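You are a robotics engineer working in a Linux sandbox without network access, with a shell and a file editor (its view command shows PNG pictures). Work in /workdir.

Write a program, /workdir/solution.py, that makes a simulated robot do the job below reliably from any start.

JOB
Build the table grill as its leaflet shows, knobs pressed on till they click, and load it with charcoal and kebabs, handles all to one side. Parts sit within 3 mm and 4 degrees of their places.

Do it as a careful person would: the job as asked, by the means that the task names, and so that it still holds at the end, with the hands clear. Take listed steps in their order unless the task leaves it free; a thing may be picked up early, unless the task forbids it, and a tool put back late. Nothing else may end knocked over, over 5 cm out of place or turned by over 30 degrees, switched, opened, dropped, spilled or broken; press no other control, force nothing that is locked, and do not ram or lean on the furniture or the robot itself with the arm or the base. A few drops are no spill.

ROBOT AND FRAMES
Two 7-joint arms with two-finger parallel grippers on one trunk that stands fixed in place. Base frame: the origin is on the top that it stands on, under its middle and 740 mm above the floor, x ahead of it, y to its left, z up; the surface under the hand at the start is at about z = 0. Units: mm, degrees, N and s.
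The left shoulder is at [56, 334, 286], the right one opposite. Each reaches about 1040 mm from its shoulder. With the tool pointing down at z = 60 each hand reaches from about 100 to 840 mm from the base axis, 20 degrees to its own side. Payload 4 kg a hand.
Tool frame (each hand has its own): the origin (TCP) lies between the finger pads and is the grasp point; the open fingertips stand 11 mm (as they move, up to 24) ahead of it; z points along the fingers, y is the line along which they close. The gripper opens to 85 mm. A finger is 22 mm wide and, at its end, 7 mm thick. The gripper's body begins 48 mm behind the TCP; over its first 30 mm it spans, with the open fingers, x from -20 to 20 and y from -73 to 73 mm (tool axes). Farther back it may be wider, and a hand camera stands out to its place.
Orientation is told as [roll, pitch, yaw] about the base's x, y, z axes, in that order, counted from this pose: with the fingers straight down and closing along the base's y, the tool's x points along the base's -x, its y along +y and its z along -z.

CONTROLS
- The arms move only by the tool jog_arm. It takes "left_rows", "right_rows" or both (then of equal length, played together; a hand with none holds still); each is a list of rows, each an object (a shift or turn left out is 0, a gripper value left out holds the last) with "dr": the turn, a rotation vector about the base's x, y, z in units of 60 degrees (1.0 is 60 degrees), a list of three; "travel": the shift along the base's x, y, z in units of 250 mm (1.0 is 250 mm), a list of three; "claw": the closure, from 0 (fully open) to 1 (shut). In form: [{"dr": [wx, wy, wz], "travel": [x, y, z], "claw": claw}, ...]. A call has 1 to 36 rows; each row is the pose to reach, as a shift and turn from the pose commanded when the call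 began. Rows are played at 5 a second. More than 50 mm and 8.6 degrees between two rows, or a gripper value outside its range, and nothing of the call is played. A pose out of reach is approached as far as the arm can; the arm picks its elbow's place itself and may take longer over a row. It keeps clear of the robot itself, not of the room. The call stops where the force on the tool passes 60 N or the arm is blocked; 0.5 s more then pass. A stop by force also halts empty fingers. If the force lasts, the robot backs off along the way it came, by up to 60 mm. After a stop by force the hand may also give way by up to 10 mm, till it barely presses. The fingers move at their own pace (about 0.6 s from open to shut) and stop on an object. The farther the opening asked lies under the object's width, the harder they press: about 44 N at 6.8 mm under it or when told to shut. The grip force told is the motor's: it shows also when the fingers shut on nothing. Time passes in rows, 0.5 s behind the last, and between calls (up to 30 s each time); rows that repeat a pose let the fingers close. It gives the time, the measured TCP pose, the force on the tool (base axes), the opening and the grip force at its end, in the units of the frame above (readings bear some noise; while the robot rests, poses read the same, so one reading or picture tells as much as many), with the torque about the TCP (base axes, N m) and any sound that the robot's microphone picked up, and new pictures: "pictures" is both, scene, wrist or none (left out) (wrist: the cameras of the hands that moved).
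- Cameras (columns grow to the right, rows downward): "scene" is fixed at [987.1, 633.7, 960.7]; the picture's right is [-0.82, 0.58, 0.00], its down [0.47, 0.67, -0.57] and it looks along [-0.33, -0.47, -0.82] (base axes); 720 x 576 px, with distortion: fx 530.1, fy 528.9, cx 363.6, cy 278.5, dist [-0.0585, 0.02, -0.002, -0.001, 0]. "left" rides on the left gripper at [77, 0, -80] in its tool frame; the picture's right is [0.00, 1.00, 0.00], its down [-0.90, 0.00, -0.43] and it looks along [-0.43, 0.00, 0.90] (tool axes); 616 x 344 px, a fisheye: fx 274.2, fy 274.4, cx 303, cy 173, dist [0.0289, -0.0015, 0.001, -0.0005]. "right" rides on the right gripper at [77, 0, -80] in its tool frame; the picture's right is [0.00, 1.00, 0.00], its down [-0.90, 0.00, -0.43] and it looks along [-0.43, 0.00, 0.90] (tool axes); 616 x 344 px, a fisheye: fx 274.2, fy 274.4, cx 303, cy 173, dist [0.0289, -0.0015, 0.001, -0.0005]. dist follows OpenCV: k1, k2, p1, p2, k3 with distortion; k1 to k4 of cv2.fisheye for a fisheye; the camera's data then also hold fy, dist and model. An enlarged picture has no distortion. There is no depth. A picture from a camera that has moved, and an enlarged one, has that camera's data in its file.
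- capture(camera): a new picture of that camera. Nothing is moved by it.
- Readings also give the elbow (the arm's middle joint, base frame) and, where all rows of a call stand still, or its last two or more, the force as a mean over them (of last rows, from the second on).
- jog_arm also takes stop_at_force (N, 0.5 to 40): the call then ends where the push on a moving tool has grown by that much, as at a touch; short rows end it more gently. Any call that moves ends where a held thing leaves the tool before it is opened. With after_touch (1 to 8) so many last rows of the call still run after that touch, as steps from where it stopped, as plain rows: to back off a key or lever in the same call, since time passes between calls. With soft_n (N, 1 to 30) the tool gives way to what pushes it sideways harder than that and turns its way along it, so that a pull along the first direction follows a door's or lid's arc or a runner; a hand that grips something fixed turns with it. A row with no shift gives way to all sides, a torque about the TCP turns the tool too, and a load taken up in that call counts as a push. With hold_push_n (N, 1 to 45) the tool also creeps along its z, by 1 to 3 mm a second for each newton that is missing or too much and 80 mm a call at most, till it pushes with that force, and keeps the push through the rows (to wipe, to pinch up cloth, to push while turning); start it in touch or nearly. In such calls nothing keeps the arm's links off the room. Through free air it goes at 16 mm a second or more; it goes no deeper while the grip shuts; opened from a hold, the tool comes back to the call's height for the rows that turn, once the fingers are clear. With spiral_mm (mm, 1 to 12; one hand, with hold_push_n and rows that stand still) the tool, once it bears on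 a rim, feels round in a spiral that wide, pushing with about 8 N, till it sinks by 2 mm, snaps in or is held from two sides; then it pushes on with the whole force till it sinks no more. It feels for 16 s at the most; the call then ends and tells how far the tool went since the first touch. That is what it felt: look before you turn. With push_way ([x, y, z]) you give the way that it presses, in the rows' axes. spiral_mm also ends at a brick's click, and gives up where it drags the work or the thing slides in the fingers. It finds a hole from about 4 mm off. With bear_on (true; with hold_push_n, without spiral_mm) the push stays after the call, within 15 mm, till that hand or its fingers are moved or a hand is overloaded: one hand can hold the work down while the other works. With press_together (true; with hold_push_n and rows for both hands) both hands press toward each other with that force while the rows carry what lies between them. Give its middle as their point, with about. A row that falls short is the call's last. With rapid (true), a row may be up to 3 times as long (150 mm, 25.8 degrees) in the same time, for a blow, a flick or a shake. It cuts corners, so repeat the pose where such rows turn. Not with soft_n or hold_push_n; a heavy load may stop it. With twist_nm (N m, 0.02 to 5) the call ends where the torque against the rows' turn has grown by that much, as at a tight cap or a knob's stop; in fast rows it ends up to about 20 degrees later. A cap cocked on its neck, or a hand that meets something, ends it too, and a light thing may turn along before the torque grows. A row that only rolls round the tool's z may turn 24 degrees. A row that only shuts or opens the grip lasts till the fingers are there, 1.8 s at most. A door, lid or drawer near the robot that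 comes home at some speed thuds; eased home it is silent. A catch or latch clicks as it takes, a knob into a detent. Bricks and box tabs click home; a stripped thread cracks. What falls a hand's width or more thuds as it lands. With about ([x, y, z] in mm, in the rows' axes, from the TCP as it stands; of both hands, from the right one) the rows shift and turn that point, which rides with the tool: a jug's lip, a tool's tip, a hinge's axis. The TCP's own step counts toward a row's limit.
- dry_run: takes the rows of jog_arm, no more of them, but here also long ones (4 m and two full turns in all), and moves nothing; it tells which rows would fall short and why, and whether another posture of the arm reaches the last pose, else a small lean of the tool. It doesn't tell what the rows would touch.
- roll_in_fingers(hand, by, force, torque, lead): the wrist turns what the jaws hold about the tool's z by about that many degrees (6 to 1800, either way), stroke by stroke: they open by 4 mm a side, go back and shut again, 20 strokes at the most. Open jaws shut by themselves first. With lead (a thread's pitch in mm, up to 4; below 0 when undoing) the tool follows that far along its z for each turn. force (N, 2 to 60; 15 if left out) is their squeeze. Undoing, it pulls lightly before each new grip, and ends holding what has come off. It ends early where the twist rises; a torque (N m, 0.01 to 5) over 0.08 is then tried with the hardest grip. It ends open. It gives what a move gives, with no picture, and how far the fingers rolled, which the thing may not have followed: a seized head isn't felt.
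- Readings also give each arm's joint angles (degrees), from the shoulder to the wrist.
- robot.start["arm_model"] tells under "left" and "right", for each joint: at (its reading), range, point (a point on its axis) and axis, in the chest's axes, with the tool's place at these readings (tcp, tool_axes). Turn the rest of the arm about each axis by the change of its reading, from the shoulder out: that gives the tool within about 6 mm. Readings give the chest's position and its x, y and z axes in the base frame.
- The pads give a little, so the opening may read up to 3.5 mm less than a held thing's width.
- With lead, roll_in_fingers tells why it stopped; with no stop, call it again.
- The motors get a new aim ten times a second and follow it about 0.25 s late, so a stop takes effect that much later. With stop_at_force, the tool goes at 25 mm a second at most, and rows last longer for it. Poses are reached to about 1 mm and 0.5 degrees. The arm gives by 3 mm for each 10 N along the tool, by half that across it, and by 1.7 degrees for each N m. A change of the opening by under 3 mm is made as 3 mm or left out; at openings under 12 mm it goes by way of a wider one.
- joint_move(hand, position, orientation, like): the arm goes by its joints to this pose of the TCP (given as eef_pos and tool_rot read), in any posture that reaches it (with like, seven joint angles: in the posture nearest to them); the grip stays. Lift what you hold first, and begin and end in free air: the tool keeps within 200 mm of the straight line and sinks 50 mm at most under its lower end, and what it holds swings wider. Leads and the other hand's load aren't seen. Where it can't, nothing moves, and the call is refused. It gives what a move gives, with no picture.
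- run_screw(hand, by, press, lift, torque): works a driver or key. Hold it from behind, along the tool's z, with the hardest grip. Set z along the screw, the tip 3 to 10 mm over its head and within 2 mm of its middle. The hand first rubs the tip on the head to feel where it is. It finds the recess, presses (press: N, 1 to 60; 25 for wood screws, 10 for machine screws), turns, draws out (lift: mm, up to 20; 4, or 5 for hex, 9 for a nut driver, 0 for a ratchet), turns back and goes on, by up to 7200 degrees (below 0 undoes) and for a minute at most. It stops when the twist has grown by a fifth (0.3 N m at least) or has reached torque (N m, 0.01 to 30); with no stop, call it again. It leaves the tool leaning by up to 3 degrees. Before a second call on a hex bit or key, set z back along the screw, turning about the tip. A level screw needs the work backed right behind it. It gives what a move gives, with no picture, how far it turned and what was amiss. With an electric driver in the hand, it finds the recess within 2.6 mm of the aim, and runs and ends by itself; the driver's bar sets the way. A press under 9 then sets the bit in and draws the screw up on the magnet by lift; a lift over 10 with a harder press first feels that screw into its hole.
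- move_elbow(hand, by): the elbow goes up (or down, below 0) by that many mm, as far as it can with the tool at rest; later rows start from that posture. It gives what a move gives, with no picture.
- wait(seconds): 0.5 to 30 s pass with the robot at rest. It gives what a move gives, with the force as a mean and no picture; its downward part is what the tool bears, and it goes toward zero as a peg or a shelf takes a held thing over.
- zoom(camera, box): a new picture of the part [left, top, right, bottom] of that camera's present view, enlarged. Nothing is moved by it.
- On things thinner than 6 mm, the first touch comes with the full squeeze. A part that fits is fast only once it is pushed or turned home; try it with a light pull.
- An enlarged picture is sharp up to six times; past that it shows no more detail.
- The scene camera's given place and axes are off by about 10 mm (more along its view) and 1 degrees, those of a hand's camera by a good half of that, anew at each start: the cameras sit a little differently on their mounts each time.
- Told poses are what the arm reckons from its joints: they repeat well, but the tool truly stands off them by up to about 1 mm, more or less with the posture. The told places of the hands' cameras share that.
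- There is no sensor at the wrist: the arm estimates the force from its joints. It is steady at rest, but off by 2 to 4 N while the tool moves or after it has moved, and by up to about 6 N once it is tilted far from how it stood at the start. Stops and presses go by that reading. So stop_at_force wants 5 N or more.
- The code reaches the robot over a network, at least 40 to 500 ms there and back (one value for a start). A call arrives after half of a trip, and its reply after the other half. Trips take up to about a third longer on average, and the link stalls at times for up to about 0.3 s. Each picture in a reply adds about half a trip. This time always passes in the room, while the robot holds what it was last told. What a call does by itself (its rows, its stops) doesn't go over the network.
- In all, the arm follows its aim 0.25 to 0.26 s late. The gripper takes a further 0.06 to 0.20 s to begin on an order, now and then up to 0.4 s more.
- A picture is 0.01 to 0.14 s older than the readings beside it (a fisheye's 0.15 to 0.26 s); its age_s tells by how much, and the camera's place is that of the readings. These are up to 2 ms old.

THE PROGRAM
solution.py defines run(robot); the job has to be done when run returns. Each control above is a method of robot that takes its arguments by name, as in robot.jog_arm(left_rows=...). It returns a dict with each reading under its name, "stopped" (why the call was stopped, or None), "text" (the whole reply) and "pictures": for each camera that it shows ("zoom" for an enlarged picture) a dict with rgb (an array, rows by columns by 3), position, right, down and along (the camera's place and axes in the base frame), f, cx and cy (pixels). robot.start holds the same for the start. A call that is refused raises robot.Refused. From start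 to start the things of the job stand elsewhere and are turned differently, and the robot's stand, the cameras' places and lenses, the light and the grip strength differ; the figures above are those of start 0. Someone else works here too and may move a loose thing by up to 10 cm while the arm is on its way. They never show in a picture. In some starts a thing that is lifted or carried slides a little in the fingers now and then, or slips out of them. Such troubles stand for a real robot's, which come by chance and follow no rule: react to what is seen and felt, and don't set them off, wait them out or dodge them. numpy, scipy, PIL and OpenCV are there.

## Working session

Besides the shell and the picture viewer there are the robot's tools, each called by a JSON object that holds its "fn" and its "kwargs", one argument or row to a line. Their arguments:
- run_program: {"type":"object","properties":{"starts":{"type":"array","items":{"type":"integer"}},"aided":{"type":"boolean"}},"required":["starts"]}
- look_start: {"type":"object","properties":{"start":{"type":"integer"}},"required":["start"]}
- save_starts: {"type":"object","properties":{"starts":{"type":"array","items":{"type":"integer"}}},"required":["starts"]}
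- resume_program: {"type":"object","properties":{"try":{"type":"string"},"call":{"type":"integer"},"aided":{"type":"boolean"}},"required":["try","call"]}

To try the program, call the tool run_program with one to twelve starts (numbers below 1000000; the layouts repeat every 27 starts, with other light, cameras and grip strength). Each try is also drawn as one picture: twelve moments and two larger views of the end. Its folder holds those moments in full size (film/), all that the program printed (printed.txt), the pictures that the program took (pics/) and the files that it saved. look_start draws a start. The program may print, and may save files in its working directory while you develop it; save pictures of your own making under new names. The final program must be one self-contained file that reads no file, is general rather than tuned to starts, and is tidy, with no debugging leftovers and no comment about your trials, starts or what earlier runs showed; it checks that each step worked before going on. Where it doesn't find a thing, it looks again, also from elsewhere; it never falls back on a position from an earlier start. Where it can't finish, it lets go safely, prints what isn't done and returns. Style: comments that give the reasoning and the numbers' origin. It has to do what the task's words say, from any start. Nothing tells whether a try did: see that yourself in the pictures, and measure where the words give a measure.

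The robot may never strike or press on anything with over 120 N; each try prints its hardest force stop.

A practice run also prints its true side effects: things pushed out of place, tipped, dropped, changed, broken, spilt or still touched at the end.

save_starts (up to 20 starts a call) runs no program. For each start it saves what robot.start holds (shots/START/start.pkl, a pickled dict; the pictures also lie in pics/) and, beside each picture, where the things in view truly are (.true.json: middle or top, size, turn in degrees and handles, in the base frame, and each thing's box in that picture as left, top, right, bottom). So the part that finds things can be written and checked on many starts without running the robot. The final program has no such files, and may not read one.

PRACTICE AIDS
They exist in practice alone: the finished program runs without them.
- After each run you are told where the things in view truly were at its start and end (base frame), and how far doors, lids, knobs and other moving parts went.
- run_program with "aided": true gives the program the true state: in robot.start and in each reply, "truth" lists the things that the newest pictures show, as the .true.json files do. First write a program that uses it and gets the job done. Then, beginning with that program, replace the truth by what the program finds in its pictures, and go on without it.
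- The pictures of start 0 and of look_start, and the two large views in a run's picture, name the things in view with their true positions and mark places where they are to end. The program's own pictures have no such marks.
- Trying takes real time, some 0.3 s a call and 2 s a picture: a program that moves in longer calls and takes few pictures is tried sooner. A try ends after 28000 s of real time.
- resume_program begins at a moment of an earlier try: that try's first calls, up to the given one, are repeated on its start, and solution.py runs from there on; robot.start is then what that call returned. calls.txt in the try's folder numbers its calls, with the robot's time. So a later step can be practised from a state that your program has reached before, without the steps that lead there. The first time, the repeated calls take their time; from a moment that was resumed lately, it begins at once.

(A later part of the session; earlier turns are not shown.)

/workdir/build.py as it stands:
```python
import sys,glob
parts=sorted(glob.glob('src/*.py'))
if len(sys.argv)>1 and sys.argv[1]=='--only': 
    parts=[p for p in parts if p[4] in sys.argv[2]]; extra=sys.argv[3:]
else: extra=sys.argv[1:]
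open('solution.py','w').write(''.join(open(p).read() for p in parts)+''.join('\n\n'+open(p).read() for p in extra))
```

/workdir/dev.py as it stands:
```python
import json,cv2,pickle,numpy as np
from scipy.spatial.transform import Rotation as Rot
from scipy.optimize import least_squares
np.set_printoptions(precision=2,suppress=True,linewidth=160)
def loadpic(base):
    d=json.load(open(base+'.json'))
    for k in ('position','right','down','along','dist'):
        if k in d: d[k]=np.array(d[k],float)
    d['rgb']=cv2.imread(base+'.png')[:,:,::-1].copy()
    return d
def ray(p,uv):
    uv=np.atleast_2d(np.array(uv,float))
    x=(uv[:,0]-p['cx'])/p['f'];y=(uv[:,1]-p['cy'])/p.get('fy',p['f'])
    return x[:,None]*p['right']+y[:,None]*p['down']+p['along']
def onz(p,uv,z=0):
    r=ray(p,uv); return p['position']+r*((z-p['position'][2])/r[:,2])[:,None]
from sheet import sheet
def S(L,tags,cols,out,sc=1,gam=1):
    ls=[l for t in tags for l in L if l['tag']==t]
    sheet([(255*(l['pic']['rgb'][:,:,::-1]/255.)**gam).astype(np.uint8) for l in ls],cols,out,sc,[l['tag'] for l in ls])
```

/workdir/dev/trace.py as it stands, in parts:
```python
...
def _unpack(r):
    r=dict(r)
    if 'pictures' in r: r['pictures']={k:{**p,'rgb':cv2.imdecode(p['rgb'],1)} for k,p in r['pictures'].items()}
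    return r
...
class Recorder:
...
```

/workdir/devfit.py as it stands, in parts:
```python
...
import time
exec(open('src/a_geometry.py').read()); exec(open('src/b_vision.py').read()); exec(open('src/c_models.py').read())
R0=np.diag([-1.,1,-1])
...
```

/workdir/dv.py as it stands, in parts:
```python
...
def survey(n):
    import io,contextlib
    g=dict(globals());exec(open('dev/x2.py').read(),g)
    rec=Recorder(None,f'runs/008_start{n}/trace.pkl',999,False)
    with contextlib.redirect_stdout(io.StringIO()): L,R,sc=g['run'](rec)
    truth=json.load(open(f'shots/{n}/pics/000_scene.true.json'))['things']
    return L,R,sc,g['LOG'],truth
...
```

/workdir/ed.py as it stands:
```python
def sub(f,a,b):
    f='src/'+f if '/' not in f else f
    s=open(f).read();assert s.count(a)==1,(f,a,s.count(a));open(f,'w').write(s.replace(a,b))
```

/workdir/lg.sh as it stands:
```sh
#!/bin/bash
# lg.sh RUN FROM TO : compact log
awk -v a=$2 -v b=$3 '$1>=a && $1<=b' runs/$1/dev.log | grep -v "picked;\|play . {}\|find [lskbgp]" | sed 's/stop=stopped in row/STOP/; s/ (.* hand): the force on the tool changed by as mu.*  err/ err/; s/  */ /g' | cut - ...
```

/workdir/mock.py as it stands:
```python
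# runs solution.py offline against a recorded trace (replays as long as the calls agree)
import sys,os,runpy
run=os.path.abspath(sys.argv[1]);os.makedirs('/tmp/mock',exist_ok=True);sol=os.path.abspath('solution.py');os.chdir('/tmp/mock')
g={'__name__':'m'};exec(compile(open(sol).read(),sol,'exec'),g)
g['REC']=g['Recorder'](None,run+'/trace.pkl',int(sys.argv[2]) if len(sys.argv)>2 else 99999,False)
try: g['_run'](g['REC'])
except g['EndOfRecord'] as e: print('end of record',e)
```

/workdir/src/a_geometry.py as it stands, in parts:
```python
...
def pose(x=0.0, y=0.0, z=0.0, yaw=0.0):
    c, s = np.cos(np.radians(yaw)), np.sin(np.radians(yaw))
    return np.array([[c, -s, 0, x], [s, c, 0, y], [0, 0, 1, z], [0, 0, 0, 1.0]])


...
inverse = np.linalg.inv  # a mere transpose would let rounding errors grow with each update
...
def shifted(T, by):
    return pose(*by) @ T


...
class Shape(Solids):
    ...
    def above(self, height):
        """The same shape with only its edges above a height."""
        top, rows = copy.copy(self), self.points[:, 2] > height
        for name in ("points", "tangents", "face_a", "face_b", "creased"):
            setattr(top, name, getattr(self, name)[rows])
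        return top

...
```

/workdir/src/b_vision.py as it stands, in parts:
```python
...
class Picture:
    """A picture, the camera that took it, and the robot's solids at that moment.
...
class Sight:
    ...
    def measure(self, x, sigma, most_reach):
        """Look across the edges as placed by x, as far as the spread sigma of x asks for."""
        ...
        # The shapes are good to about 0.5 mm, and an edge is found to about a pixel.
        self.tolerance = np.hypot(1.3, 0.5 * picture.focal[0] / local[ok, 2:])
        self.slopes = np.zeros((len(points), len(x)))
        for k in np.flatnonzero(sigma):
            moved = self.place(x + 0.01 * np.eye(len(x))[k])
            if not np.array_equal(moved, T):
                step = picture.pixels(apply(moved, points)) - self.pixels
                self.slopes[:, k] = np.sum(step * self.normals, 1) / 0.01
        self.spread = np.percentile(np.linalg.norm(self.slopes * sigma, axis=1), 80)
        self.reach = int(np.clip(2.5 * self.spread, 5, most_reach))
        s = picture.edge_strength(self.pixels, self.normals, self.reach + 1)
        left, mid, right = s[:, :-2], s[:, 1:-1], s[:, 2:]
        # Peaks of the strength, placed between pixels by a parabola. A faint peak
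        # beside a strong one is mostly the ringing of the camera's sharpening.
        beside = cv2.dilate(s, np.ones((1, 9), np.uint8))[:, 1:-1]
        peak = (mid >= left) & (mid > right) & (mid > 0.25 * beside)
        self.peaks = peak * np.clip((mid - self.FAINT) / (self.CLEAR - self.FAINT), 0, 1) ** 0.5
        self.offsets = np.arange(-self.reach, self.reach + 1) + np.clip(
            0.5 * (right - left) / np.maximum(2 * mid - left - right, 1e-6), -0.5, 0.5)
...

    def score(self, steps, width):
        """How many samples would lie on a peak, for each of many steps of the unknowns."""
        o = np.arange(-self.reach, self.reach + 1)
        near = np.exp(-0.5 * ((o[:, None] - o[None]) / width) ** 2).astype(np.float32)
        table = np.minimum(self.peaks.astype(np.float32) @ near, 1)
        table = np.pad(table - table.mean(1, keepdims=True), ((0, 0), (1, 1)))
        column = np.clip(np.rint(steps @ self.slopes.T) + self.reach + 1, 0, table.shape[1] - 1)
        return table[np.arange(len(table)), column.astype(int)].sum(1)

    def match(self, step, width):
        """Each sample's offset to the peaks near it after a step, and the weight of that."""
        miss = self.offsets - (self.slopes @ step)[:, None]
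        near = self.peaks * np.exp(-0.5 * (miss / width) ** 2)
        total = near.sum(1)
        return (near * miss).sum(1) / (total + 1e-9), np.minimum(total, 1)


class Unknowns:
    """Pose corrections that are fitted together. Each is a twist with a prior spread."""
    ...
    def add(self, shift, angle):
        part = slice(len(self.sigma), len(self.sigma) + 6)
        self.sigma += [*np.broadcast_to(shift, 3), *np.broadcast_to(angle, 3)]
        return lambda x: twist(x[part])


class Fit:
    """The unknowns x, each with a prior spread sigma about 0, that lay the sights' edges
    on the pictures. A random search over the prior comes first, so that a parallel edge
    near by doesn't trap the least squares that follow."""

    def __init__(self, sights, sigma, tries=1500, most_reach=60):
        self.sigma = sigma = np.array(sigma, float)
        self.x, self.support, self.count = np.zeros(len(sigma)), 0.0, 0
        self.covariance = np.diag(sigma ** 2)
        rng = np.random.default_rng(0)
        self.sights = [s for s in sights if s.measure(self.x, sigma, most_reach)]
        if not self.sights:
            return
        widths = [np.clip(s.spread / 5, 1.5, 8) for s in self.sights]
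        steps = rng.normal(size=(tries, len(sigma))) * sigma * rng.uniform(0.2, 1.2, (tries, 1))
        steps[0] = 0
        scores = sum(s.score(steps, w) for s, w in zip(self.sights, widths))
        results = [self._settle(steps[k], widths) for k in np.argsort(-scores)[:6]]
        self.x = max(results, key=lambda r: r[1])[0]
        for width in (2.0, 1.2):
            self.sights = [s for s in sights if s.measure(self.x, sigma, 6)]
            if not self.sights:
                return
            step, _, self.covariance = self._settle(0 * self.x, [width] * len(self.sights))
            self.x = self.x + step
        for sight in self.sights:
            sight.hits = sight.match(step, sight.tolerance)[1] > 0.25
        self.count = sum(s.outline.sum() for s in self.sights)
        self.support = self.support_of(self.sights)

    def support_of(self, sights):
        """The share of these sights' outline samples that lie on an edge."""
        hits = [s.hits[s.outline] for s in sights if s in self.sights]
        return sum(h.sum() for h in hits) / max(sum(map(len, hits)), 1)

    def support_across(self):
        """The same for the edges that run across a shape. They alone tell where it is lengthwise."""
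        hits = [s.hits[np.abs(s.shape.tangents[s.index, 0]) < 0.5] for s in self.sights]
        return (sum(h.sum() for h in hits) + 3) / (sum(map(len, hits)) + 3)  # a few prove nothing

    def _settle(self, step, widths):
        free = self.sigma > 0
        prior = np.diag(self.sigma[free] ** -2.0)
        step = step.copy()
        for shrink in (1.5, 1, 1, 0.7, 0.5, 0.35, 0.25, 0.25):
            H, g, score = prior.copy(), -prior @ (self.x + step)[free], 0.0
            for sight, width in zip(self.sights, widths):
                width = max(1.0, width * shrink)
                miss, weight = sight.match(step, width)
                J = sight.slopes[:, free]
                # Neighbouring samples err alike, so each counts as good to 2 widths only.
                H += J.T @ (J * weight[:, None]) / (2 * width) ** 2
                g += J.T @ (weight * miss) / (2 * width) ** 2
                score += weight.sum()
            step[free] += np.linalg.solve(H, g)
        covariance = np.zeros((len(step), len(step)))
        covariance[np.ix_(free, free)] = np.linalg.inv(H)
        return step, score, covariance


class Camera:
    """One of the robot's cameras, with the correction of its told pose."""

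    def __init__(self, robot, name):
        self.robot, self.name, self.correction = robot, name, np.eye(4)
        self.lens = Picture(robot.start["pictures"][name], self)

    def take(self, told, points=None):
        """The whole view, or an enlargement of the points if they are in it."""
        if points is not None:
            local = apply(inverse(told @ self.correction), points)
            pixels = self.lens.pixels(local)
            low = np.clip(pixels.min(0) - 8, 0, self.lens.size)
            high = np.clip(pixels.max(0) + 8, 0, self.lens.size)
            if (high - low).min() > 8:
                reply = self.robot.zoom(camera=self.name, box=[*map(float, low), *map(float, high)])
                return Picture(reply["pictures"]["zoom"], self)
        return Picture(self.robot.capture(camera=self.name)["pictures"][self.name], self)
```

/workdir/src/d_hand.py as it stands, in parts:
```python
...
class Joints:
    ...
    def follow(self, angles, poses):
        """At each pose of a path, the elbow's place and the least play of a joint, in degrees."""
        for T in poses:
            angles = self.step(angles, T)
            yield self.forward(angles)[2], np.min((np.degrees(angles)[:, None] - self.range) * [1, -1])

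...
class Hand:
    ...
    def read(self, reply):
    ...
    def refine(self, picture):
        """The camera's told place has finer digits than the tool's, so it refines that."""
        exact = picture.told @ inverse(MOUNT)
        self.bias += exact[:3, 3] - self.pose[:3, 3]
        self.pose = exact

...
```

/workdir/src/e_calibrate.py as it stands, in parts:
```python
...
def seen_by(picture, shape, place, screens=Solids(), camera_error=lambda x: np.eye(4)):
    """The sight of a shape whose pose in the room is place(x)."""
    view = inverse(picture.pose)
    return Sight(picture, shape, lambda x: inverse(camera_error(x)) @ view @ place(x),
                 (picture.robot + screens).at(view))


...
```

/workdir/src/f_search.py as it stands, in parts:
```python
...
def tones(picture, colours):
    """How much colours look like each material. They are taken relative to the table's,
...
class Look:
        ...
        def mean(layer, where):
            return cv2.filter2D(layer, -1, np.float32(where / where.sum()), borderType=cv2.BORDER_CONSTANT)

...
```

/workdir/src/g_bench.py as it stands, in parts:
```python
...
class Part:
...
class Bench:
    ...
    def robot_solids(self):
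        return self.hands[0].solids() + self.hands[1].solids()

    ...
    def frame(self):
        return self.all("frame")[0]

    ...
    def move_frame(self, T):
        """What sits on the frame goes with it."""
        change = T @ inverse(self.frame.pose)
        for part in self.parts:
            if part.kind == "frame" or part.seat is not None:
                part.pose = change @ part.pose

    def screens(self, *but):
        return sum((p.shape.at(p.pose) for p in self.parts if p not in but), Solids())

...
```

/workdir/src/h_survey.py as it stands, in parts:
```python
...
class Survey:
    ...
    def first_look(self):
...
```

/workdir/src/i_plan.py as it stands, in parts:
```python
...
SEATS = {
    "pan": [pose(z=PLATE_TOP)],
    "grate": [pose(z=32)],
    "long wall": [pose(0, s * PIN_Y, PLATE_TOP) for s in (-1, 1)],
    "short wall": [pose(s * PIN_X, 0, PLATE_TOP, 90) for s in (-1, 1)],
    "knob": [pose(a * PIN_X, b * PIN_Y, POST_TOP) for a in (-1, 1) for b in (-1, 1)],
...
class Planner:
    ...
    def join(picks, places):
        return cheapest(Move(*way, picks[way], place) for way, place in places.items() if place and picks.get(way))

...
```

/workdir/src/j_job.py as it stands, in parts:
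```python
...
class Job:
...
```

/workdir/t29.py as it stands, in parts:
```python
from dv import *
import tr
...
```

```bash
cd /workdir && grep -n "briquette" runs/018_start7/dev.log | cut -c1-200 | tail -20; ./lg.sh 018_start7 225 320 230 | grep -i "measure\|PICK\| to " 
```

```text
201:289       ~ charcoal briquette [735.0 162.0 15.0 120.0 0.0]
203:291 PICK briquette left [735.1 161.4 0.0 | 30.0 0.0] lean 6 w 54 cpu 96
210:297       ~ charcoal briquette [553.0 -21.0 153.0 -90.0 0.0]
212:300       ~ charcoal briquette [553.0 -21.0 148.0 -91.0 0.0]
213:301       ~ charcoal briquette [553.0 -21.0 56.0 -91.0 0.0]
216:305 PICK briquette left [683.7 87.2 0.0 | 163.3 0.0] lean 0 w 33 cpu 103
223:311       ~ charcoal briquette [403.0 387.0 74.0 180.0 0.0]
224:312       ~ charcoal briquette [404.0 387.0 15.0 180.0 0.0]
226:314 PICK briquette left [403.9 387.9 0.0 | 90.0 0.0] lean 6 w 54 cpu 104
233:320       ~ charcoal briquette [554.0 146.0 153.0 90.0 0.0]
235:323       ~ charcoal briquette [553.0 147.0 148.0 89.0 0.0]
236:324       ~ charcoal briquette [554.0 147.0 56.0 90.0 0.0]
239:328 PICK briquette right [678.5 -11.4 0.0 | 149.4 0.0] lean 0 w 33 cpu 106
246:335       ~ charcoal briquette [420.0 161.0 74.0 60.0 3.0]
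247:336       ~ charcoal briquette [420.0 161.0 16.0 60.0 3.0]
249:337       ~ charcoal briquette [420.0 161.0 14.0 60.0 0.0]
250:338 PICK briquette right [418.6 160.7 0.0 | 150.0 0.0] lean 6 w 54 cpu 107
257:344       ~ charcoal briquette [557.0 106.0 153.0 90.0 0.0]
259:347       ~ charcoal briquette [556.0 105.0 149.0 90.0 0.0]
260:348       ~ charcoal briquette [557.0 105.0 56.0 89.0 0.0]
225 measure SEATED [-0.2 0.1 -0.9 -0.1 0.1 -0.0] frame [0.9 -1.9 1.2 0.0] 1.00/39 0.91/161 1.00/36 0.83/338 
225 PICK knob left [666.1 164.7 0.0 | 150.0 0.0] lean 12 w 25 cpu 77
231 to [-125.0 65.0 109.0 | 180.0 0.0]
234 measure in hand [-0.5 -0.2 0.5 0.0 -0.3 0.0] F [4.0 -1.5 0.6] frame [-0.5 -1.1 -0.4 -0.1] 1.00/27 0.93/107 0.86/22 0.81/321 
245 measure SEATED [-0.1 -0.0 0.1 -0.0 0.1 0.0] frame [0.3 -0.1 0.1 -0.0] 1.00/40 0.87/79 1.00/36 0.82/297 
245 PICK briquette left [734.8 159.5 0.0 | 8.8 0.0] lean 6 w 54 cpu 78
250 to [-42.0 0.0 42.5 | -90.0 0.0]
253 measure in hand [0.3 0.1 4.0 0.2 -0.7 -0.1] F [2.2 0.9 -1.4] frame [0.8 0.4 -1.2 -0.1] 0.97/76 0.76/179 1.00/54 1.00/48 1.00/35 0.91/85 0.80/306 0.99/93 1.00/85 1.00/34 1.00/19 
259 measure SEATED [0.1 -0.4 -0.1 -0.7 0.2 0.1] TRUE [0.0 0.0 -0.8] (meas [-0.2 -0.1 -0.1]) tilt 0 frame [0.0 -0.1 0.0 -0.0] 0.94/94 0.80/155 1.00/42 0.93/43 1.00/35 0.89/75 0.78/311 0.99/93 1.00/76 1.00/34 1.00/14 
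259 PICK briquette left [775.9 5.5 0.0 | -161.0 0.0] lean 30 w 54 cpu 88
268 PICK briquette left [403.0 387.4 0.0 | 30.0 0.0] lean 6 w 54 cpu 89
273 to [0.0 0.0 42.5 | 90.0 0.0]
276 measure in hand [-0.4 -0.3 0.6 0.2 -0.2 0.2] F [2.6 1.3 -0.9] frame [-1.5 0.4 0.6 0.0] 0.95/92 1.00/23 1.00/64 1.00/58 0.97/35 0.95/74 0.77/293 0.99/92 0.99/69 1.00/34 1.00/25 
282 measure SEATED [-0.9 0.6 -0.1 0.7 -0.1 0.6] TRUE [0.0 -1.0 -0.8] (meas [-0.4 -1.0 -0.1]) tilt 0 frame [0.2 0.1 -0.3 0.0] 0.94/86 0.95/38 1.00/57 1.00/59 0.71/35 1.00/55 0.79/294 1.00/92 1.00/70 1.00/34 1.00/17 
282 PICK briquette left [801.8 102.2 0.0 | 166.2 0.0] lean 18 w 33 cpu 96
291 PICK briquette left [735.1 161.4 0.0 | 30.0 0.0] lean 6 w 54 cpu 96
296 to [-84.0 0.0 42.5 | 90.0 0.0]
299 measure in hand [-0.2 -0.0 0.3 -0.2 -0.0 0.0] F [0.6 1.6 -2.7] frame [0.1 0.0 -0.2 0.0] 0.97/76 0.71/49 1.00/47 1.00/46 0.96/85 0.75/296 0.99/92 1.00/94 1.00/34 1.00/17 
305 measure SEATED [-0.6 0.2 0.3 -0.1 -0.2 -0.4] TRUE [0.0 0.0 -0.8] (meas [-0.2 -0.7 0.3]) tilt 0 frame [-0.2 0.1 0.1 -0.0] 0.84/94 0.79/33 1.00/48 1.00/48 1.00/27 1.00/46 0.79/306 0.99/92 1.00/94 1.00/34 1.00/25 
305 PICK briquette left [683.7 87.2 0.0 | 163.3 0.0] lean 0 w 33 cpu 103
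314 PICK briquette left [403.9 387.9 0.0 | 90.0 0.0] lean 6 w 54 cpu 104
319 to [84.0 0.0 42.5 | -90.0 0.0]
```

```bash
cd /workdir && ./lg.sh 018_start7 320 352 290 | grep -i "measure\|PICK\| to \|~\|play"; ls runs/018_start7/fits | sed -n '/032[0-9]\|034[0-9]\|035[0-9]/p'; tail -30 runs/018_start7/printed.txt | cut -c1-200
```

```text
320 ~ charcoal briquette [554.0 146.0 153.0 90.0 0.0]
322 measure in hand [-0.0 -0.5 0.9 0.1 -0.0 0.1] F [1.8 1.7 -0.8] frame [1.2 0.1 0.1 -0.1] 0.98/91 0.76/76 1.00/50 1.00/50 0.96/83 0.74/308 0.99/93 1.00/40 1.00/34 1.00/34 
323 ~ charcoal briquette [553.0 147.0 148.0 89.0 0.0]
324 ~ charcoal briquette [554.0 147.0 56.0 90.0 0.0]
324 play l [9.0] err [0.4 -0.1 4.4] F [0.0 1.9 6.7] M [0.0 3.9 -0.5] gap 54.0 G 38
328 measure SEATED [-0.5 -0.4 0.0 0.7 -0.1 0.1] TRUE [0.0 0.0 -0.8] (meas [-0.6 0.6 0.0]) tilt 0 frame [0.2 -0.3 0.1 0.0] 0.98/86 0.71/56 1.00/51 0.94/53 1.00/26 0.35/23 0.73/303 0.99/93 1.00/41 1.00/34 1.00/34 
328 PICK briquette right [678.5 -11.4 0.0 | 149.4 0.0] lean 0 w 33 cpu 106
332 play r [9.0] err [-1.0 -0.4 -0.4] F [-1.0 1.5 0.5] M [-1.7 -2.3 0.9] gap 50.4 G 0
335 ~ charcoal briquette [420.0 161.0 74.0 60.0 3.0]
336 ~ charcoal briquette [420.0 161.0 16.0 60.0 3.0]
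336 play r [9.0] err [0.0 0.2 0.4] F [0.4 1.4 1.7] M [-2.4 0.8 0.6] gap 32.7 G 38
337 ~ charcoal briquette [420.0 161.0 14.0 60.0 0.0]
338 PICK briquette right [418.6 160.7 0.0 | 150.0 0.0] lean 6 w 54 cpu 107
341 play r [9.0] err [-0.1 0.2 -0.8] F [0.3 0.0 1.2] M [-1.7 1.0 0.3] gap 72.0 G 0
343 to [42.0 0.0 42.5 | 90.0 0.0]
344 ~ charcoal briquette [557.0 106.0 153.0 90.0 0.0]
346 measure in hand [-0.3 0.3 1.7 -0.2 0.1 -0.1] F [-0.5 -0.4 1.3] frame [-0.7 0.2 -0.7 0.1] 0.97/76 0.64/156 0.11/47 0.94/52 0.97/35 0.75/72 0.69/253 0.99/93 1.00/59 1.00/33 1.00/27 
347 ~ charcoal briquette [556.0 105.0 149.0 90.0 0.0]
348 ~ charcoal briquette [557.0 105.0 56.0 89.0 0.0]
348 play r [9.0] err [0.1 0.0 0.8] F [-0.2 1.3 3.9] M [-3.1 0.3 1.6] gap 54.0 G 37
352 measure SEATED [0.2 -0.0 -0.3 0.1 0.2 -0.1] TRUE [-0.0 -3.0 -0.8] (meas [0.0 0.2 -0.3]) tilt 0 frame [-0.0 -0.0 -0.3 0.0] 0.97/99 0.68/151 0.22/41 0.95/41 1.00/35 0.67/48 0.67/254 0.99/93 0.98/56 1.00/33 1.00/23 
352 PICK kebab left [678.6 386.0 4.0 | -6.0 0.0] lean 12 w 14 cpu 110
0322_held.jpg
0328_seated.jpg
0343_pick.jpg
0346_held.jpg
0352_seated.jpg
0359_trouble.jpg
Trouble: a knob isn't where it was
Trouble: the fingers missed a kebab
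Trouble: the fingers missed a kebab
Trouble: the fingers missed a kebab
Trouble: the fingers missed a kebab
Trouble: the fingers missed a kebab
Not done: ['kebab']
real 1847 s, cpu 134 s, 464 calls
```

View /workdir/runs/018_start7/fits/0346_held.jpg

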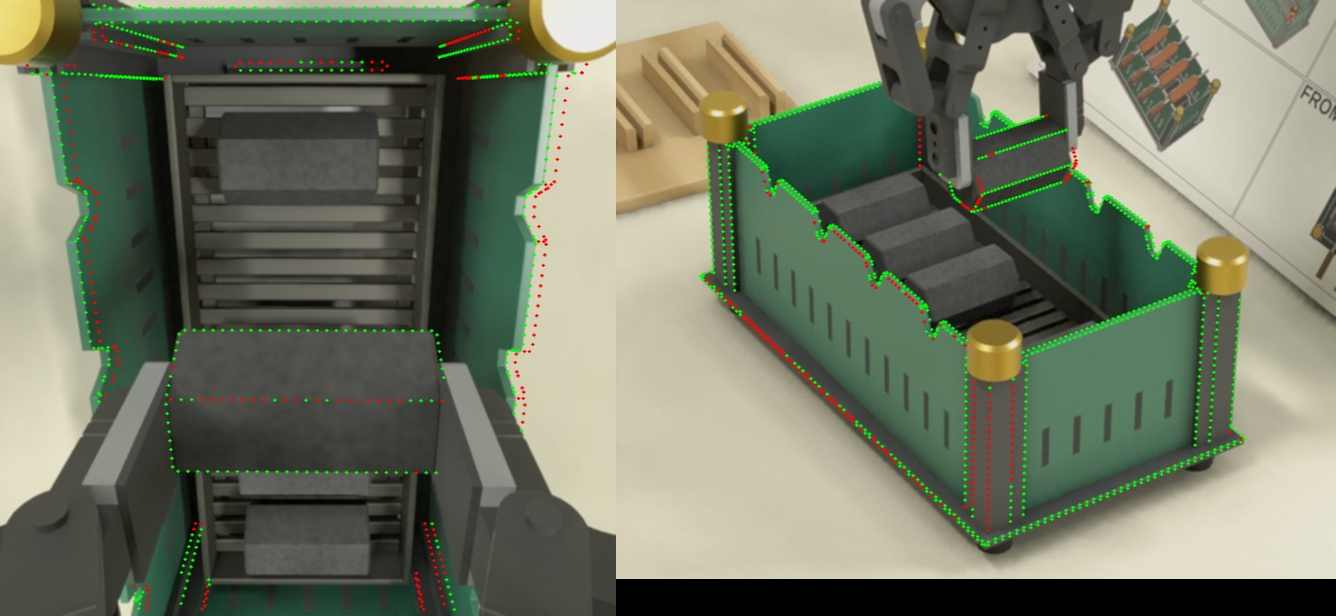

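```bash
cd /workdir && for r in runs/017_* runs/018_*; do echo -n "$(basename $r) "; grep " hand \(left\|right\) " $r/dev.log | head -2 | sed 's/.*\(\[[^[]*|.*\]\)/\1/' | tr '\n' ' '; grep "measure in hand" $r/dev.log | sed 's/.*frame \[\([^]]*\)\].*/\1/' | awk '{d=sqrt($1*$1+$2*$2); if(d>m)m=d; s+=d*d;n++} END{printf "frame jumps rms %.1f max %.1f\n",sqrt(s/n),m}'; done
```

```text
017_start10 [536.0 63.9 -1.2 | 89.3 0.0] [537.0 63.9 -1.2 | 89.3 0.0] frame jumps rms 0.8 max 1.4
017_start11 [555.7 98.0 -1.9 | 87.1 0.0] [554.3 96.7 -1.6 | 87.0 0.0] frame jumps rms 1.0 max 2.0
017_start4 [551.9 76.4 -1.7 | 84.3 0.0] [550.4 75.2 -1.5 | 84.3 0.0] frame jumps rms 1.0 max 2.3
017_start5 [550.0 95.3 -1.9 | 90.4 0.0] [550.4 93.3 -1.3 | 90.4 0.0] frame jumps rms 1.4 max 3.2
017_start6 [547.8 80.1 -1.6 | 90.1 0.0] [550.6 81.1 -1.1 | 90.0 0.0] frame jumps rms 1.6 max 3.9
017_start7 [551.9 63.8 -2.3 | 89.8 0.0] [554.7 63.6 -1.6 | 89.7 0.0] frame jumps rms 1.6 max 3.4
017_start8 [566.2 108.8 -1.2 | 90.0 0.0] [564.0 107.1 -0.8 | 89.9 0.0] frame jumps rms 2.4 max 3.0
017_start9 [580.5 99.1 -1.7 | 89.1 0.0] [582.5 100.3 -1.8 | 89.1 0.0] frame jumps rms 1.3 max 2.6
018_start12 [564.7 100.4 -1.9 | 91.1 0.0] [560.9 101.6 -2.3 | 91.3 0.0] frame jumps rms 1.8 max 4.0
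018_start13 [536.1 79.3 -2.0 | 96.0 0.0] [533.0 80.3 -1.4 | 95.9 0.0] frame jumps rms 1.6 max 3.6
018_start14 [550.4 65.9 -1.2 | 85.7 0.0] [548.1 63.9 -1.7 | 85.7 0.0] frame jumps rms 1.8 max 3.2
018_start15 [551.8 79.4 -1.0 | 89.9 0.0] [548.7 79.6 -1.5 | 90.0 0.0] frame jumps rms 1.8 max 3.6
018_start16 [550.5 61.5 -1.3 | 88.9 0.0] [549.4 63.1 -2.3 | 88.8 0.0] frame jumps rms 1.7 max 2.7
018_start17 [542.1 96.8 -1.7 | 90.6 0.0] [540.2 95.5 -0.7 | 90.5 0.0] frame jumps rms 1.2 max 2.2
018_start18 [549.2 78.4 -1.6 | 89.9 0.0] [550.3 80.6 -1.8 | 89.9 0.0] frame jumps rms 2.5 max 2.5
018_start19 [481.7 73.5 -1.7 | 76.1 0.0] [480.5 75.3 -2.2 | 75.9 0.0] 018_start7 [551.9 63.9 -2.5 | 89.8 0.0] [554.7 63.7 -1.5 | 89.7 0.0] frame jumps rms 1.9 max 3.7
018_start8 [566.2 108.8 -1.5 | 90.0 0.0] [564.1 107.1 -0.9 | 89.9 0.0] frame jumps rms 1.9 max 2.4awk: cmd. line:1: fatal: division by zero attempted
```

```bash
cd /workdir && cp -r src src_v1 && cat ed.py && python - <<'EOF'
from ed import sub
s=open('src/b_vision.py').read()
a=s.index('class Fit:');b=s.index('class Camera:')
new='''class Fit:
    """The unknowns x, each with a prior spread sigma about 0, that lay the sights' edges
    on the pictures. A random search over the prior comes first, so that a parallel edge
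    near by doesn't trap the least squares that follow."""

    def __init__(self, sights, sigma, tries=1500):
        sigma = np.array(sigma, float)
        self.x, self.support, self.count = np.zeros(len(sigma)), 0.0, 0
        self.prior = np.diag(np.maximum(sigma, 1e-6) ** -2)
        self.sights = [s for s in sights if s.measure(self.x, sigma, 60)]
        if not self.sights:
            return
        self.x = self._search(sigma, tries)
        for width in (2.0, 1.2):
            self.sights = [s for s in sights if s.measure(self.x, sigma, 6)]
            step = self._settle(0 * self.x, self.sights, width)[1]
            self.x = self.x + step
        for sight in self.sights:
            sight.hits = sight.match(step, sight.tolerance)[1] > 0.25
        self.count = sum(s.outline.sum() for s in self.sights)
        self.support = self.support_of(self.sights)

    def support_of(self, sights):
        """The share of these sights' outline samples that lie on an edge."""
        hits = [s.hits[s.outline] for s in sights if s in self.sights]
        return sum(h.sum() for h in hits) / max(sum(map(len, hits)), 1)

    def support_across(self):
        """The same for the edges that run across a shape. They alone tell where it is lengthwise."""
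        hits = [s.hits[np.abs(s.shape.tangents[s.index, 0]) < 0.5] for s in self.sights]
        return (sum(h.sum() for h in hits) + 3) / (sum(map(len, hits)) + 3)  # a few prove nothing

    def _search(self, sigma, tries):
        rng = np.random.default_rng(0)
        steps = rng.normal(size=(tries, len(sigma))) * sigma * rng.uniform(0.2, 1.2, (tries, 1))
        steps[0] = 0
        scores = {sight: sight.score(steps) for sight in self.sights}

        def best(sights, count, *more):
            starts = [*steps[np.argsort(-sum(scores[s] for s in sights))[:count]], *more]
            return max((self._settle(step, sights) for step in starts), key=lambda result: result[0])

        # One random step seldom suits all pictures and bodies at once. So each body in
        # each picture also finds its own best step, and these are weighed together.
        groups, H, g = {}, self.prior, 0.0
        for sight in self.sights:
            groups.setdefault((sight.picture, sight.slopes.any(0).tobytes()), []).append(sight)
        for group in groups.values():
            _, step, weights = best(group, 4)
            H, g = H + weights, g + weights @ step
        return best(self.sights, 5, np.linalg.solve(H, g))[1]

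    def _settle(self, step, sights, first_width=None):
        """Least squares on ever nearer peaks. Gives a score, the step, and the weights behind it."""
        for shrink in (1.5, 1, 1, 0.7, 0.5, 0.35, 0.25, 0.25):
            H, g, score = 0 * self.prior, -self.prior @ (self.x + step), 0.0
            for sight in sights:
                width = max(1.0, (first_width or sight.width) * shrink)
                miss, weight = sight.match(step, width)
                # Neighbouring samples err alike, so each counts as good to 2 widths only.
                H += sight.slopes.T @ (sight.slopes * weight[:, None]) / (2 * width) ** 2
                g += sight.slopes.T @ (weight * miss) / (2 * width) ** 2
                score += weight.sum()
            step = step + np.linalg.solve(H + self.prior, g)
        return score, step, H


'''
open('src/b_vision.py','w').write(s[:a]+new+s[b:])
sub('b_vision.py','''        self.spread = np.percentile(np.linalg.norm(self.slopes * sigma, axis=1), 80)
        self.reach = int(np.clip(2.5 * self.spread, 5, most_reach))
''','''        spread = np.percentile(np.linalg.norm(self.slopes * sigma, axis=1), 80)
        self.reach, self.width = int(np.clip(2.5 * spread, 5, most_reach)), np.clip(spread / 5, 1.5, 8)
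''')
sub('b_vision.py','def score(self, steps, width):','def score(self, steps):')
sub('b_vision.py','((o[:, None] - o[None]) / width)','((o[:, None] - o[None]) / self.width)')
EOF
python build.py dev/log.py dev/trace.py && time python mock.py runs/018_start7 353 | tail -3; grep "measure" /tmp/mock/dev.log | tail -12 | cut -c1-260
```

```text
def sub(f,a,b):
    f='src/'+f if '/' not in f else f
    s=open(f).read();assert s.count(a)==1,(f,a,s.count(a));open(f,'w').write(s.replace(a,b))
Trouble: a knob isn't where it was
end of record call 187: joint_move but recorded zoom
 75    measure in hand [0.0 -0.8 1.2 -1.0 0.2 0.0] F [2.1 2.4 -4.2] frame [0.4 -3.7 1.0 -0.0] 0.92/106 0.95/221 0.98/128 0.80/545 
 81    measure SEATED [-0.2 0.0 -0.3 -0.1 0.1 -0.3] TRUE [0.0 0.0 -3.0] (meas [-0.1 0.1 -0.3]) tilt 0 frame [-0.2 0.3 -0.1 0.0] 0.84/123 0.91/411 1.00/135 0.83/579 
 93    measure in hand [2.6 0.0 6.3 0.1 -0.6 0.1] F [0.0 1.0 -0.6] frame [-0.5 3.1 -1.2 0.1] 0.96/134 0.99/233 0.99/197 0.83/560 
 99    measure SEATED [-0.8 -0.4 0.6 0.2 0.2 0.0] TRUE [-1.0 0.0 0.0] (meas [-0.7 -0.5 0.6]) tilt 0 frame [0.5 0.0 0.5 -0.0] 1.00/179 0.87/305 0.98/175 0.82/516 
107    measure in hand [-1.4 -0.2 1.6 0.2 -0.1 0.0] F [0.1 1.3 -1.8] frame [-1.2 0.3 -0.2 0.1] 1.00/125 0.91/206 0.97/217 0.80/526 
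113    measure SEATED [-0.3 0.5 0.4 -0.3 -0.1 0.0] TRUE [-0.0 -1.0 0.0] (meas [0.4 -0.7 0.4]) tilt 0 frame [-0.3 -0.2 -0.1 -0.0] 1.00/177 0.86/257 1.00/102 0.87/506 
121    measure in hand [-0.2 -0.2 1.9 -0.1 0.2 -0.0] F [-0.3 -0.1 0.2] frame [0.2 0.1 -0.5 -0.1] 0.99/113 0.99/166 0.98/118 0.81/506 
127    measure SEATED [0.1 -0.4 0.0 -0.1 -0.4 0.1] TRUE [0.0 0.0 0.0] (meas [-0.4 0.2 0.0]) tilt 0 frame [0.3 -0.5 0.9 0.0] 1.00/91 0.84/265 1.00/35 0.86/443 
136    measure in hand [0.3 -0.2 0.5 -0.1 0.1 -0.1] F [0.0 1.6 0.3] frame [0.7 0.5 -0.1 -0.0] 1.00/85 0.83/229 1.00/133 0.80/440 
142    measure SEATED [-0.2 -0.1 0.2 0.2 0.1 0.2] TRUE [1.0 0.0 0.0] (meas [0.2 -0.2 0.2]) tilt 0 frame [0.3 -0.1 -0.4 0.0] 1.00/107 0.87/280 1.00/36 0.85/413 
174    measure in hand [-0.1 0.1 0.5 -0.1 0.2 0.0] F [2.8 2.5 0.7] frame [-0.3 -2.1 0.8 -0.1] 1.00/29 0.92/142 1.00/18 0.80/389 
185    measure SEATED [-0.2 0.0 -0.1 0.4 0.3 -0.1]  frame [-0.3 -0.3 0.3 0.1] 1.00/40 0.89/106 1.00/42 0.82/310 
real	1m4.953s
user	1m21.910s
sys	0m0.525s
```

```bash
cd /workdir && cat > t40.py <<'EOF'
# old code replays the record; every Fit is also solved by the new Fit, and both are compared
import sys,os,glob,time,numpy as np
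run=os.path.abspath('runs/'+sys.argv[1]);d='/tmp/mock'+sys.argv[1];os.makedirs(d,exist_ok=True)
old=''.join(open(p).read() for p in sorted(glob.glob('src_v1/*.py')))+open('dev/trace.py').read()
new={'__name__':'n'};exec(''.join(open(p).read() for p in sorted(glob.glob('src/[ab]_*.py'))),new)
os.chdir(d);g={'__name__':'m'};exec(old,g)
F=g['Fit'];init=F.__init__;T=[0,0];N=[0,0,0]
def both(s,sights,sigma,*a,**k):
    t=time.process_time();init(s,sights,sigma,*a,**k);T[0]+=time.process_time()-t
    caller=sys._getframe(1).f_code.co_name
    if caller=='fit_shape': caller=sys._getframe(2).f_code.co_name
    if caller in('measure','locate','calibrate_hand','calibrate_scene'):
        t=time.process_time();n=new['Fit']([new['Sight'](x.picture,x.shape,x.place,x.screens) for x in sights],sigma,*a);T[1]+=time.process_time()-t
        N[0]+=1
        if abs(n.support-s.support)>0.02:
            N[1+(n.support<s.support)]+=1;print(sys.argv[1],g['REC'].n,caller,'%.2f -> %.2f'%(s.support,n.support),(n.x-s.x)[:12].round(1))
F.__init__=both
g['REC']=g['Recorder'](None,run+'/trace.pkl',int(sys.argv[2]) if len(sys.argv)>2 else 99999,False)
try: g['_run'](g['REC'])
except g['EndOfRecord'] as e: print('end of record',e)
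print(N,T)
EOF
(python t40.py 018_start7 353 > /tmp/a.txt 2>&1 & python t40.py 018_start13 318 > /tmp/b.txt 2>&1; wait); cat /tmp/a.txt /tmp/b.txt
```

```text
Trouble: a knob isn't where it was
end of record call 252: joint_move but recorded zoom
[70, 0, 0] [32.430474856999915, 16.24447708600004]
Trouble: a knob isn't in its place
end of record call 180: capture but recorded zoom
[53, 0, 0] [29.04578017999991, 21.699198339000013]
```

```bash
cd /workdir && cat > t41.py <<'EOF'
# does the frame's fit come out the same from shifted priors?  old against new Fit
import sys,os,glob,time,re,numpy as np
run=os.path.abspath('runs/'+sys.argv[1]);d='/tmp/mock'+sys.argv[1];os.makedirs(d,exist_ok=True)
old=''.join(open(p).read() for p in sorted(glob.glob('src_v1/*.py')))+open('dev/trace.py').read()
new={'__name__':'n'};exec(''.join(open(p).read() for p in sorted(glob.glob('src/[ab]_*.py'))),new)
os.chdir(d);exec(old)
REC=Recorder(None,run+'/trace.pkl',99999,False);job=Job(REC);b=job.bench;job.survey.first_look()
F0=b.frame.pose.copy();rng=np.random.default_rng(1);bad=[0,0];tot=0
calls=[int(l.split()[0]) for l in open(run+'/dev.log') if 'measure in hand' in l][10:17]
b.parts=[b.frame]
for k in list(SEATS)[:5]:
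    for s in SEATS[k]: p=Part(k,F0@s);p.seat=s;b.parts.append(p)
for n in calls:
    r=_unpack(REC.old[n-1][2]);h=[h for h in b.hands if h.side==REC.old[n-1][1]['camera']][0]
    for q in b.hands: q.read(REC.old[n-2][2])
    pics=[Picture(r['pictures']['zoom'],h.camera),Picture(_unpack(REC.old[n][2])['pictures']['zoom'],b.scene)];h.refine(pics[0])
    for p in pics: p.robot=b.robot_solids()
    res=[[],[]]
    for t in range(6):
        b.move_frame(shifted(F0,rng.normal(size=3)*[2,2,.5]));frame=b.frame
        marks=[(frame,frame.shape)]+[(p,p.shape.above(60)) for p in b.parts if 'wall' in p.kind]
        u=Unknowns();fm=u.add([2,2,.6],[.1,.1,.5]);u.add(2,2);errors=[lambda x:np.eye(4),u.add(1.5,0)]
        sights=[seen_by(pic,shape,lambda x,T=inverse(frame.pose)@m.pose:frame.pose@fm(x)@T,b.screens(m),e) for pic,e in zip(pics,errors) for m,shape in marks]
        for i,f in enumerate([Fit(sights,u.sigma,3000),new['Fit']([new['Sight'](x.picture,x.shape,x.place,x.screens) for x in sights],u.sigma,3000)]):
            res[i].append([*(frame.pose@fm(f.x)-F0)[:2,3],f.support])
    res=np.array(res);best=res.reshape(-1,3)[res[...,2].argmax()]
    e=np.linalg.norm(res[...,:2]-best[:2],axis=-1);print(n,h.side,best.round(2),e[0].round(1),e[1].round(1),flush=True)
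EOF
(python t41.py 018_start7 > /tmp/a.txt 2>&1 & python t41.py 018_start13 > /tmp/b.txt 2>&1; wait); cat /tmp/a.txt /tmp/b.txt
```

```text
Traceback (most recent call last):
  File "/workdir/t41.py", line 7, in <module>
    REC=Recorder(None,run+'/trace.pkl',99999,False);job=Job(REC);b=job.bench;job.survey.first_look()
                      ~~~^~~~~~~~~~~~~
TypeError: unsupported operand type(s) for +: 'function' and 'str'
Traceback (most recent call last):
  File "/workdir/t41.py", line 7, in <module>
    REC=Recorder(None,run+'/trace.pkl',99999,False);job=Job(REC);b=job.bench;job.survey.first_look()
                      ~~~^~~~~~~~~~~~~
TypeError: unsupported operand type(s) for +: 'function' and 'str'
```

```bash
cd /workdir && sed -i 's/^run=os/RUN=os/; s/None,run+/None,RUN+/; s/open(run+/open(RUN+/' t41.py; (python t41.py 018_start7 > /tmp/a.txt 2>&1 & python t41.py 018_start13 > /tmp/b.txt 2>&1; wait); cat /tmp/a.txt /tmp/b.txt
```

```text
253 left [0.65 0.45 0.85] [0.1 0.1 0.  0.  0.  0. ] [0.1 0.1 0.  0.  0.  0. ]
276 left [ 0.52 -0.99  0.86] [0. 0. 3. 0. 0. 0.] [0.  0.  0.2 0.  0.  0. ]
299 left [ 0.54 -0.56  0.81] [0.  0.  0.  0.  0.1 0. ] [0.  0.  0.  0.  0.1 0. ]
322 left [ 0.12 -0.16  0.81] [0.  0.  0.  0.1 0.  0.1] [0.  0.  0.  0.1 0.  0.1]
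346 right [-2.6  -0.36  0.82] [0.1 2.9 0.  0.  0.1 0.1] [0.1 0.1 0.  0.  0.1 0.1]
224 left [0.33 0.57 0.87] [0.  0.1 0.  0.  0.  0. ] [0.  0.1 0.  0.  0.  0. ]
238 left [0.24 0.34 0.94] [0.  0.  3.8 0.  0.1 0.1] [0.  0.  3.8 0.  0.1 0.1]
261 left [0.24 0.39 0.9 ] [0. 0. 0. 0. 0. 0.] [0. 0. 0. 0. 0. 0.]
286 left [0.01 0.65 0.93] [0.1 0.  0.  0.  0.  0. ] [0.1 0.  0.  0.  0.  0. ]
309 left [-0.06  0.54  0.9 ] [0. 0. 0. 0. 0. 0.] [0. 0. 0. 0. 0. 0.]
323 left [0.19 0.24 0.91] [0.2 0.2 0.  0.2 0.3 0. ] [0.2 0.2 0.  0.2 0.3 0. ]
354 left [-0.25 -0.16  0.92] [0.1 0.  0.1 0.  0.4 0.2] [0.1 0.  0.1 0.  0.4 0.2]
```

```bash
cd /workdir && cat > t42.py <<'EOF'
from dv import *
for name in sys.argv[1:]:
    REC=Recorder(None,f'runs/{name}/trace.pkl',99999,False);b=Bench(REC);o={}
    for n,(nm,kw,r) in enumerate(REC.old):
        if nm=='capture':
            r=_unpack(r) if False else globals()['_unpack'](r);c=kw['camera'];cam=b.scene if c=='scene' else b.hands[c=='right'].camera
            p=Picture(r['pictures'][c],cam);tones(p,np.ones((1,3)));o.setdefault(c,[]).append(p.white)
    for c,v in o.items(): v=np.array(v);print(name,c,len(v),v.mean(0).round(),'bright',v.mean(1).min().round(),v.mean(1).max().round(),'cast sd',(v/v.mean(1,keepdims=True)).std(0).round(3))
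EOF
sed -i 's/r=_unpack(r) if False else globals()\[._unpack.\](r)/r=DV._unpack(r)/; s/^from dv import \*/from dv import *\nimport dv as DV/' t42.py; python t42.py 018_start8 018_start14 018_start19 017_start5
```

```text
018_start8 left 28 [223. 216. 199.] bright 175.0 244.0 cast sd [0.01 0.   0.01]
018_start8 right 28 [236. 228. 208.] bright 183.0 254.0 cast sd [0.03 0.01 0.03]
018_start8 scene 2 [244. 235. 211.] bright 230.0 230.0 cast sd [0. 0. 0.]
018_start14 left 28 [251. 246. 208.] bright 214.0 251.0 cast sd [0.03 0.01 0.03]
018_start14 right 28 [224. 217. 178.] bright 170.0 234.0 cast sd [0.01 0.   0.01]
018_start14 scene 2 [255. 255. 236.] bright 248.0 249.0 cast sd [0. 0. 0.]
018_start19 left 28 [216. 214. 196.] bright 173.0 246.0 cast sd [0.   0.   0.01]
018_start19 right 28 [207. 212. 196.] bright 168.0 249.0 cast sd [0.   0.   0.01]
018_start19 scene 2 [213. 221. 203.] bright 212.0 213.0 cast sd [0. 0. 0.]
017_start5 left 8 [225. 219. 197.] bright 197.0 227.0 cast sd [0.   0.   0.01]
017_start5 right 8 [239. 228. 202.] bright 210.0 239.0 cast sd [0.01 0.   0.01]
017_start5 scene 2 [195. 194. 172.] bright 186.0 187.0 cast sd [0. 0. 0.]
```

```bash
cd /workdir && ls runs/018_start14/fits | tail -8; ls runs/018_start14/pics | sed -n '1,3p;$p'; cat dev/xl.py
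```

```text
0220_seated.jpg
0225_pick.jpg
0228_held.jpg
0239_seated.jpg
0242_trouble.jpg
0266_trouble.jpg
0288_trouble.jpg
0310_trouble.jpg
000_left.json
000_left.png
000_right.json
353_zoom.png
np.set_printoptions(precision=1,suppress=True,linewidth=170)
class X:
    def __init__(s,robot):
        s.robot=robot;s.b=Bench(robot);s.L,s.R=s.b.hands;s.n=0
        for h in s.b.hands: h.unwind_shoulder()
        s.truth=robot.start['truth'];s.b.parts=[Part('leaflet',pose(380,100))]
        for t in s.truth:
            k=[k for k,w in (('frame','frame'),('pan','pan'),('grate','grate'),('long wall','long'),('short wall','short'),('briquette','briq'),('kebab','kebab')) if w in t['name']][0]
            p=Part(k,pose(*t['centre'][:2],LIES_AT.get(k,0),t['yaw']-90*(k in('briquette','kebab')))@pose(-19.5*(k=='kebab')));p.t=t;s.b.parts.append(p)
    def see(s,name,near,tag=None,r=130):
        p=s.b.scene.lens.project(box((near[0]-r,near[0]+r),(near[1]-r,near[1]+r),(0,120)))
        lo,hi=np.clip(p.min(0),0,(720,576)),np.clip(p.max(0),0,(720,576))
        rep=s.robot.zoom(camera='scene',box=[*map(float,lo),*map(float,hi)])
        if tag: s.n+=1;cv2.imwrite('x%02d_%s.png'%(s.n,tag),rep['pictures']['zoom']['rgb'][:,:,::-1])
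        return s.near(rep['truth'],name,near)
    def near(s,truth,name,near):
        return min((t for t in truth if name in t['name']),key=lambda t:np.hypot(*(np.array(t['centre'][:2])-near[:2])),default=None)
    def hsee(s,h,name,near,tag=None):
        rep=s.robot.capture(camera=h.side)
        if tag: s.n+=1;cv2.imwrite('x%02d_%s.png'%(s.n,tag),rep['pictures'][h.side]['rgb'][:,:,::-1])
        t=s.near(rep['truth'],name,near)
        if tag: print(tag,t and (t['centre'],t['yaw'],t['tilt']),'F',h.force,'gap',h.gap,'G',h.squeeze,'z %.1f'%h.pose[2,3],h.stopped and h.stopped[:110])
        return t
    def go(s,h,T,gap=None,z=260):
        s.b.go(h,T,gap)
    def weigh(s,h):
        r=s.robot.wait(seconds=2);h.read(r);return h.force
    def best(s,h,Ts): return min(Ts,key=h.strain)
    def lay_flat(s,h,t,at,yaw):
        P=pose(*t['centre'][:2],10,t['yaw']);g=GRIPS['short wall'][6]
        Tp=s.best(h,[P@q@g.tool for q in turns('pan')])
        s.go(h,raised(Tp,60),22);h.travel([Tp]);h.set_gap(0);h.travel([raised(Tp,130)]);f1=s.weigh(h);p=[p for p in s.b.parts if getattr(p,'t',0) is t][0];h.load=p;h.hold=inverse(Tp)@P
        Q=s.best(h,[pose(*at,1,yaw)@turn(x=25)@q@g.tool for q in turns('pan')])
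        s.go(h,Q,z=235);h.set_gap(60);h.load=None;s.b.parts.remove(p);h.travel([shifted(Q@pose(z=-40),(0,0,30))]);s.go(h,raised(Tp,130));print('weight',f1-s.weigh(h))
_rd0=Hand.read
def _rd(s,r):
    _rd0(s,r)
    if s.side=='right' and s.elbow[1]<-345 or 'leant' in r.get('text',''): print('  elbow',s.elbow,np.degrees(s.angles),s.pose[:3,3],'leant' in r.get('text',''))
Hand.read=_rd
```

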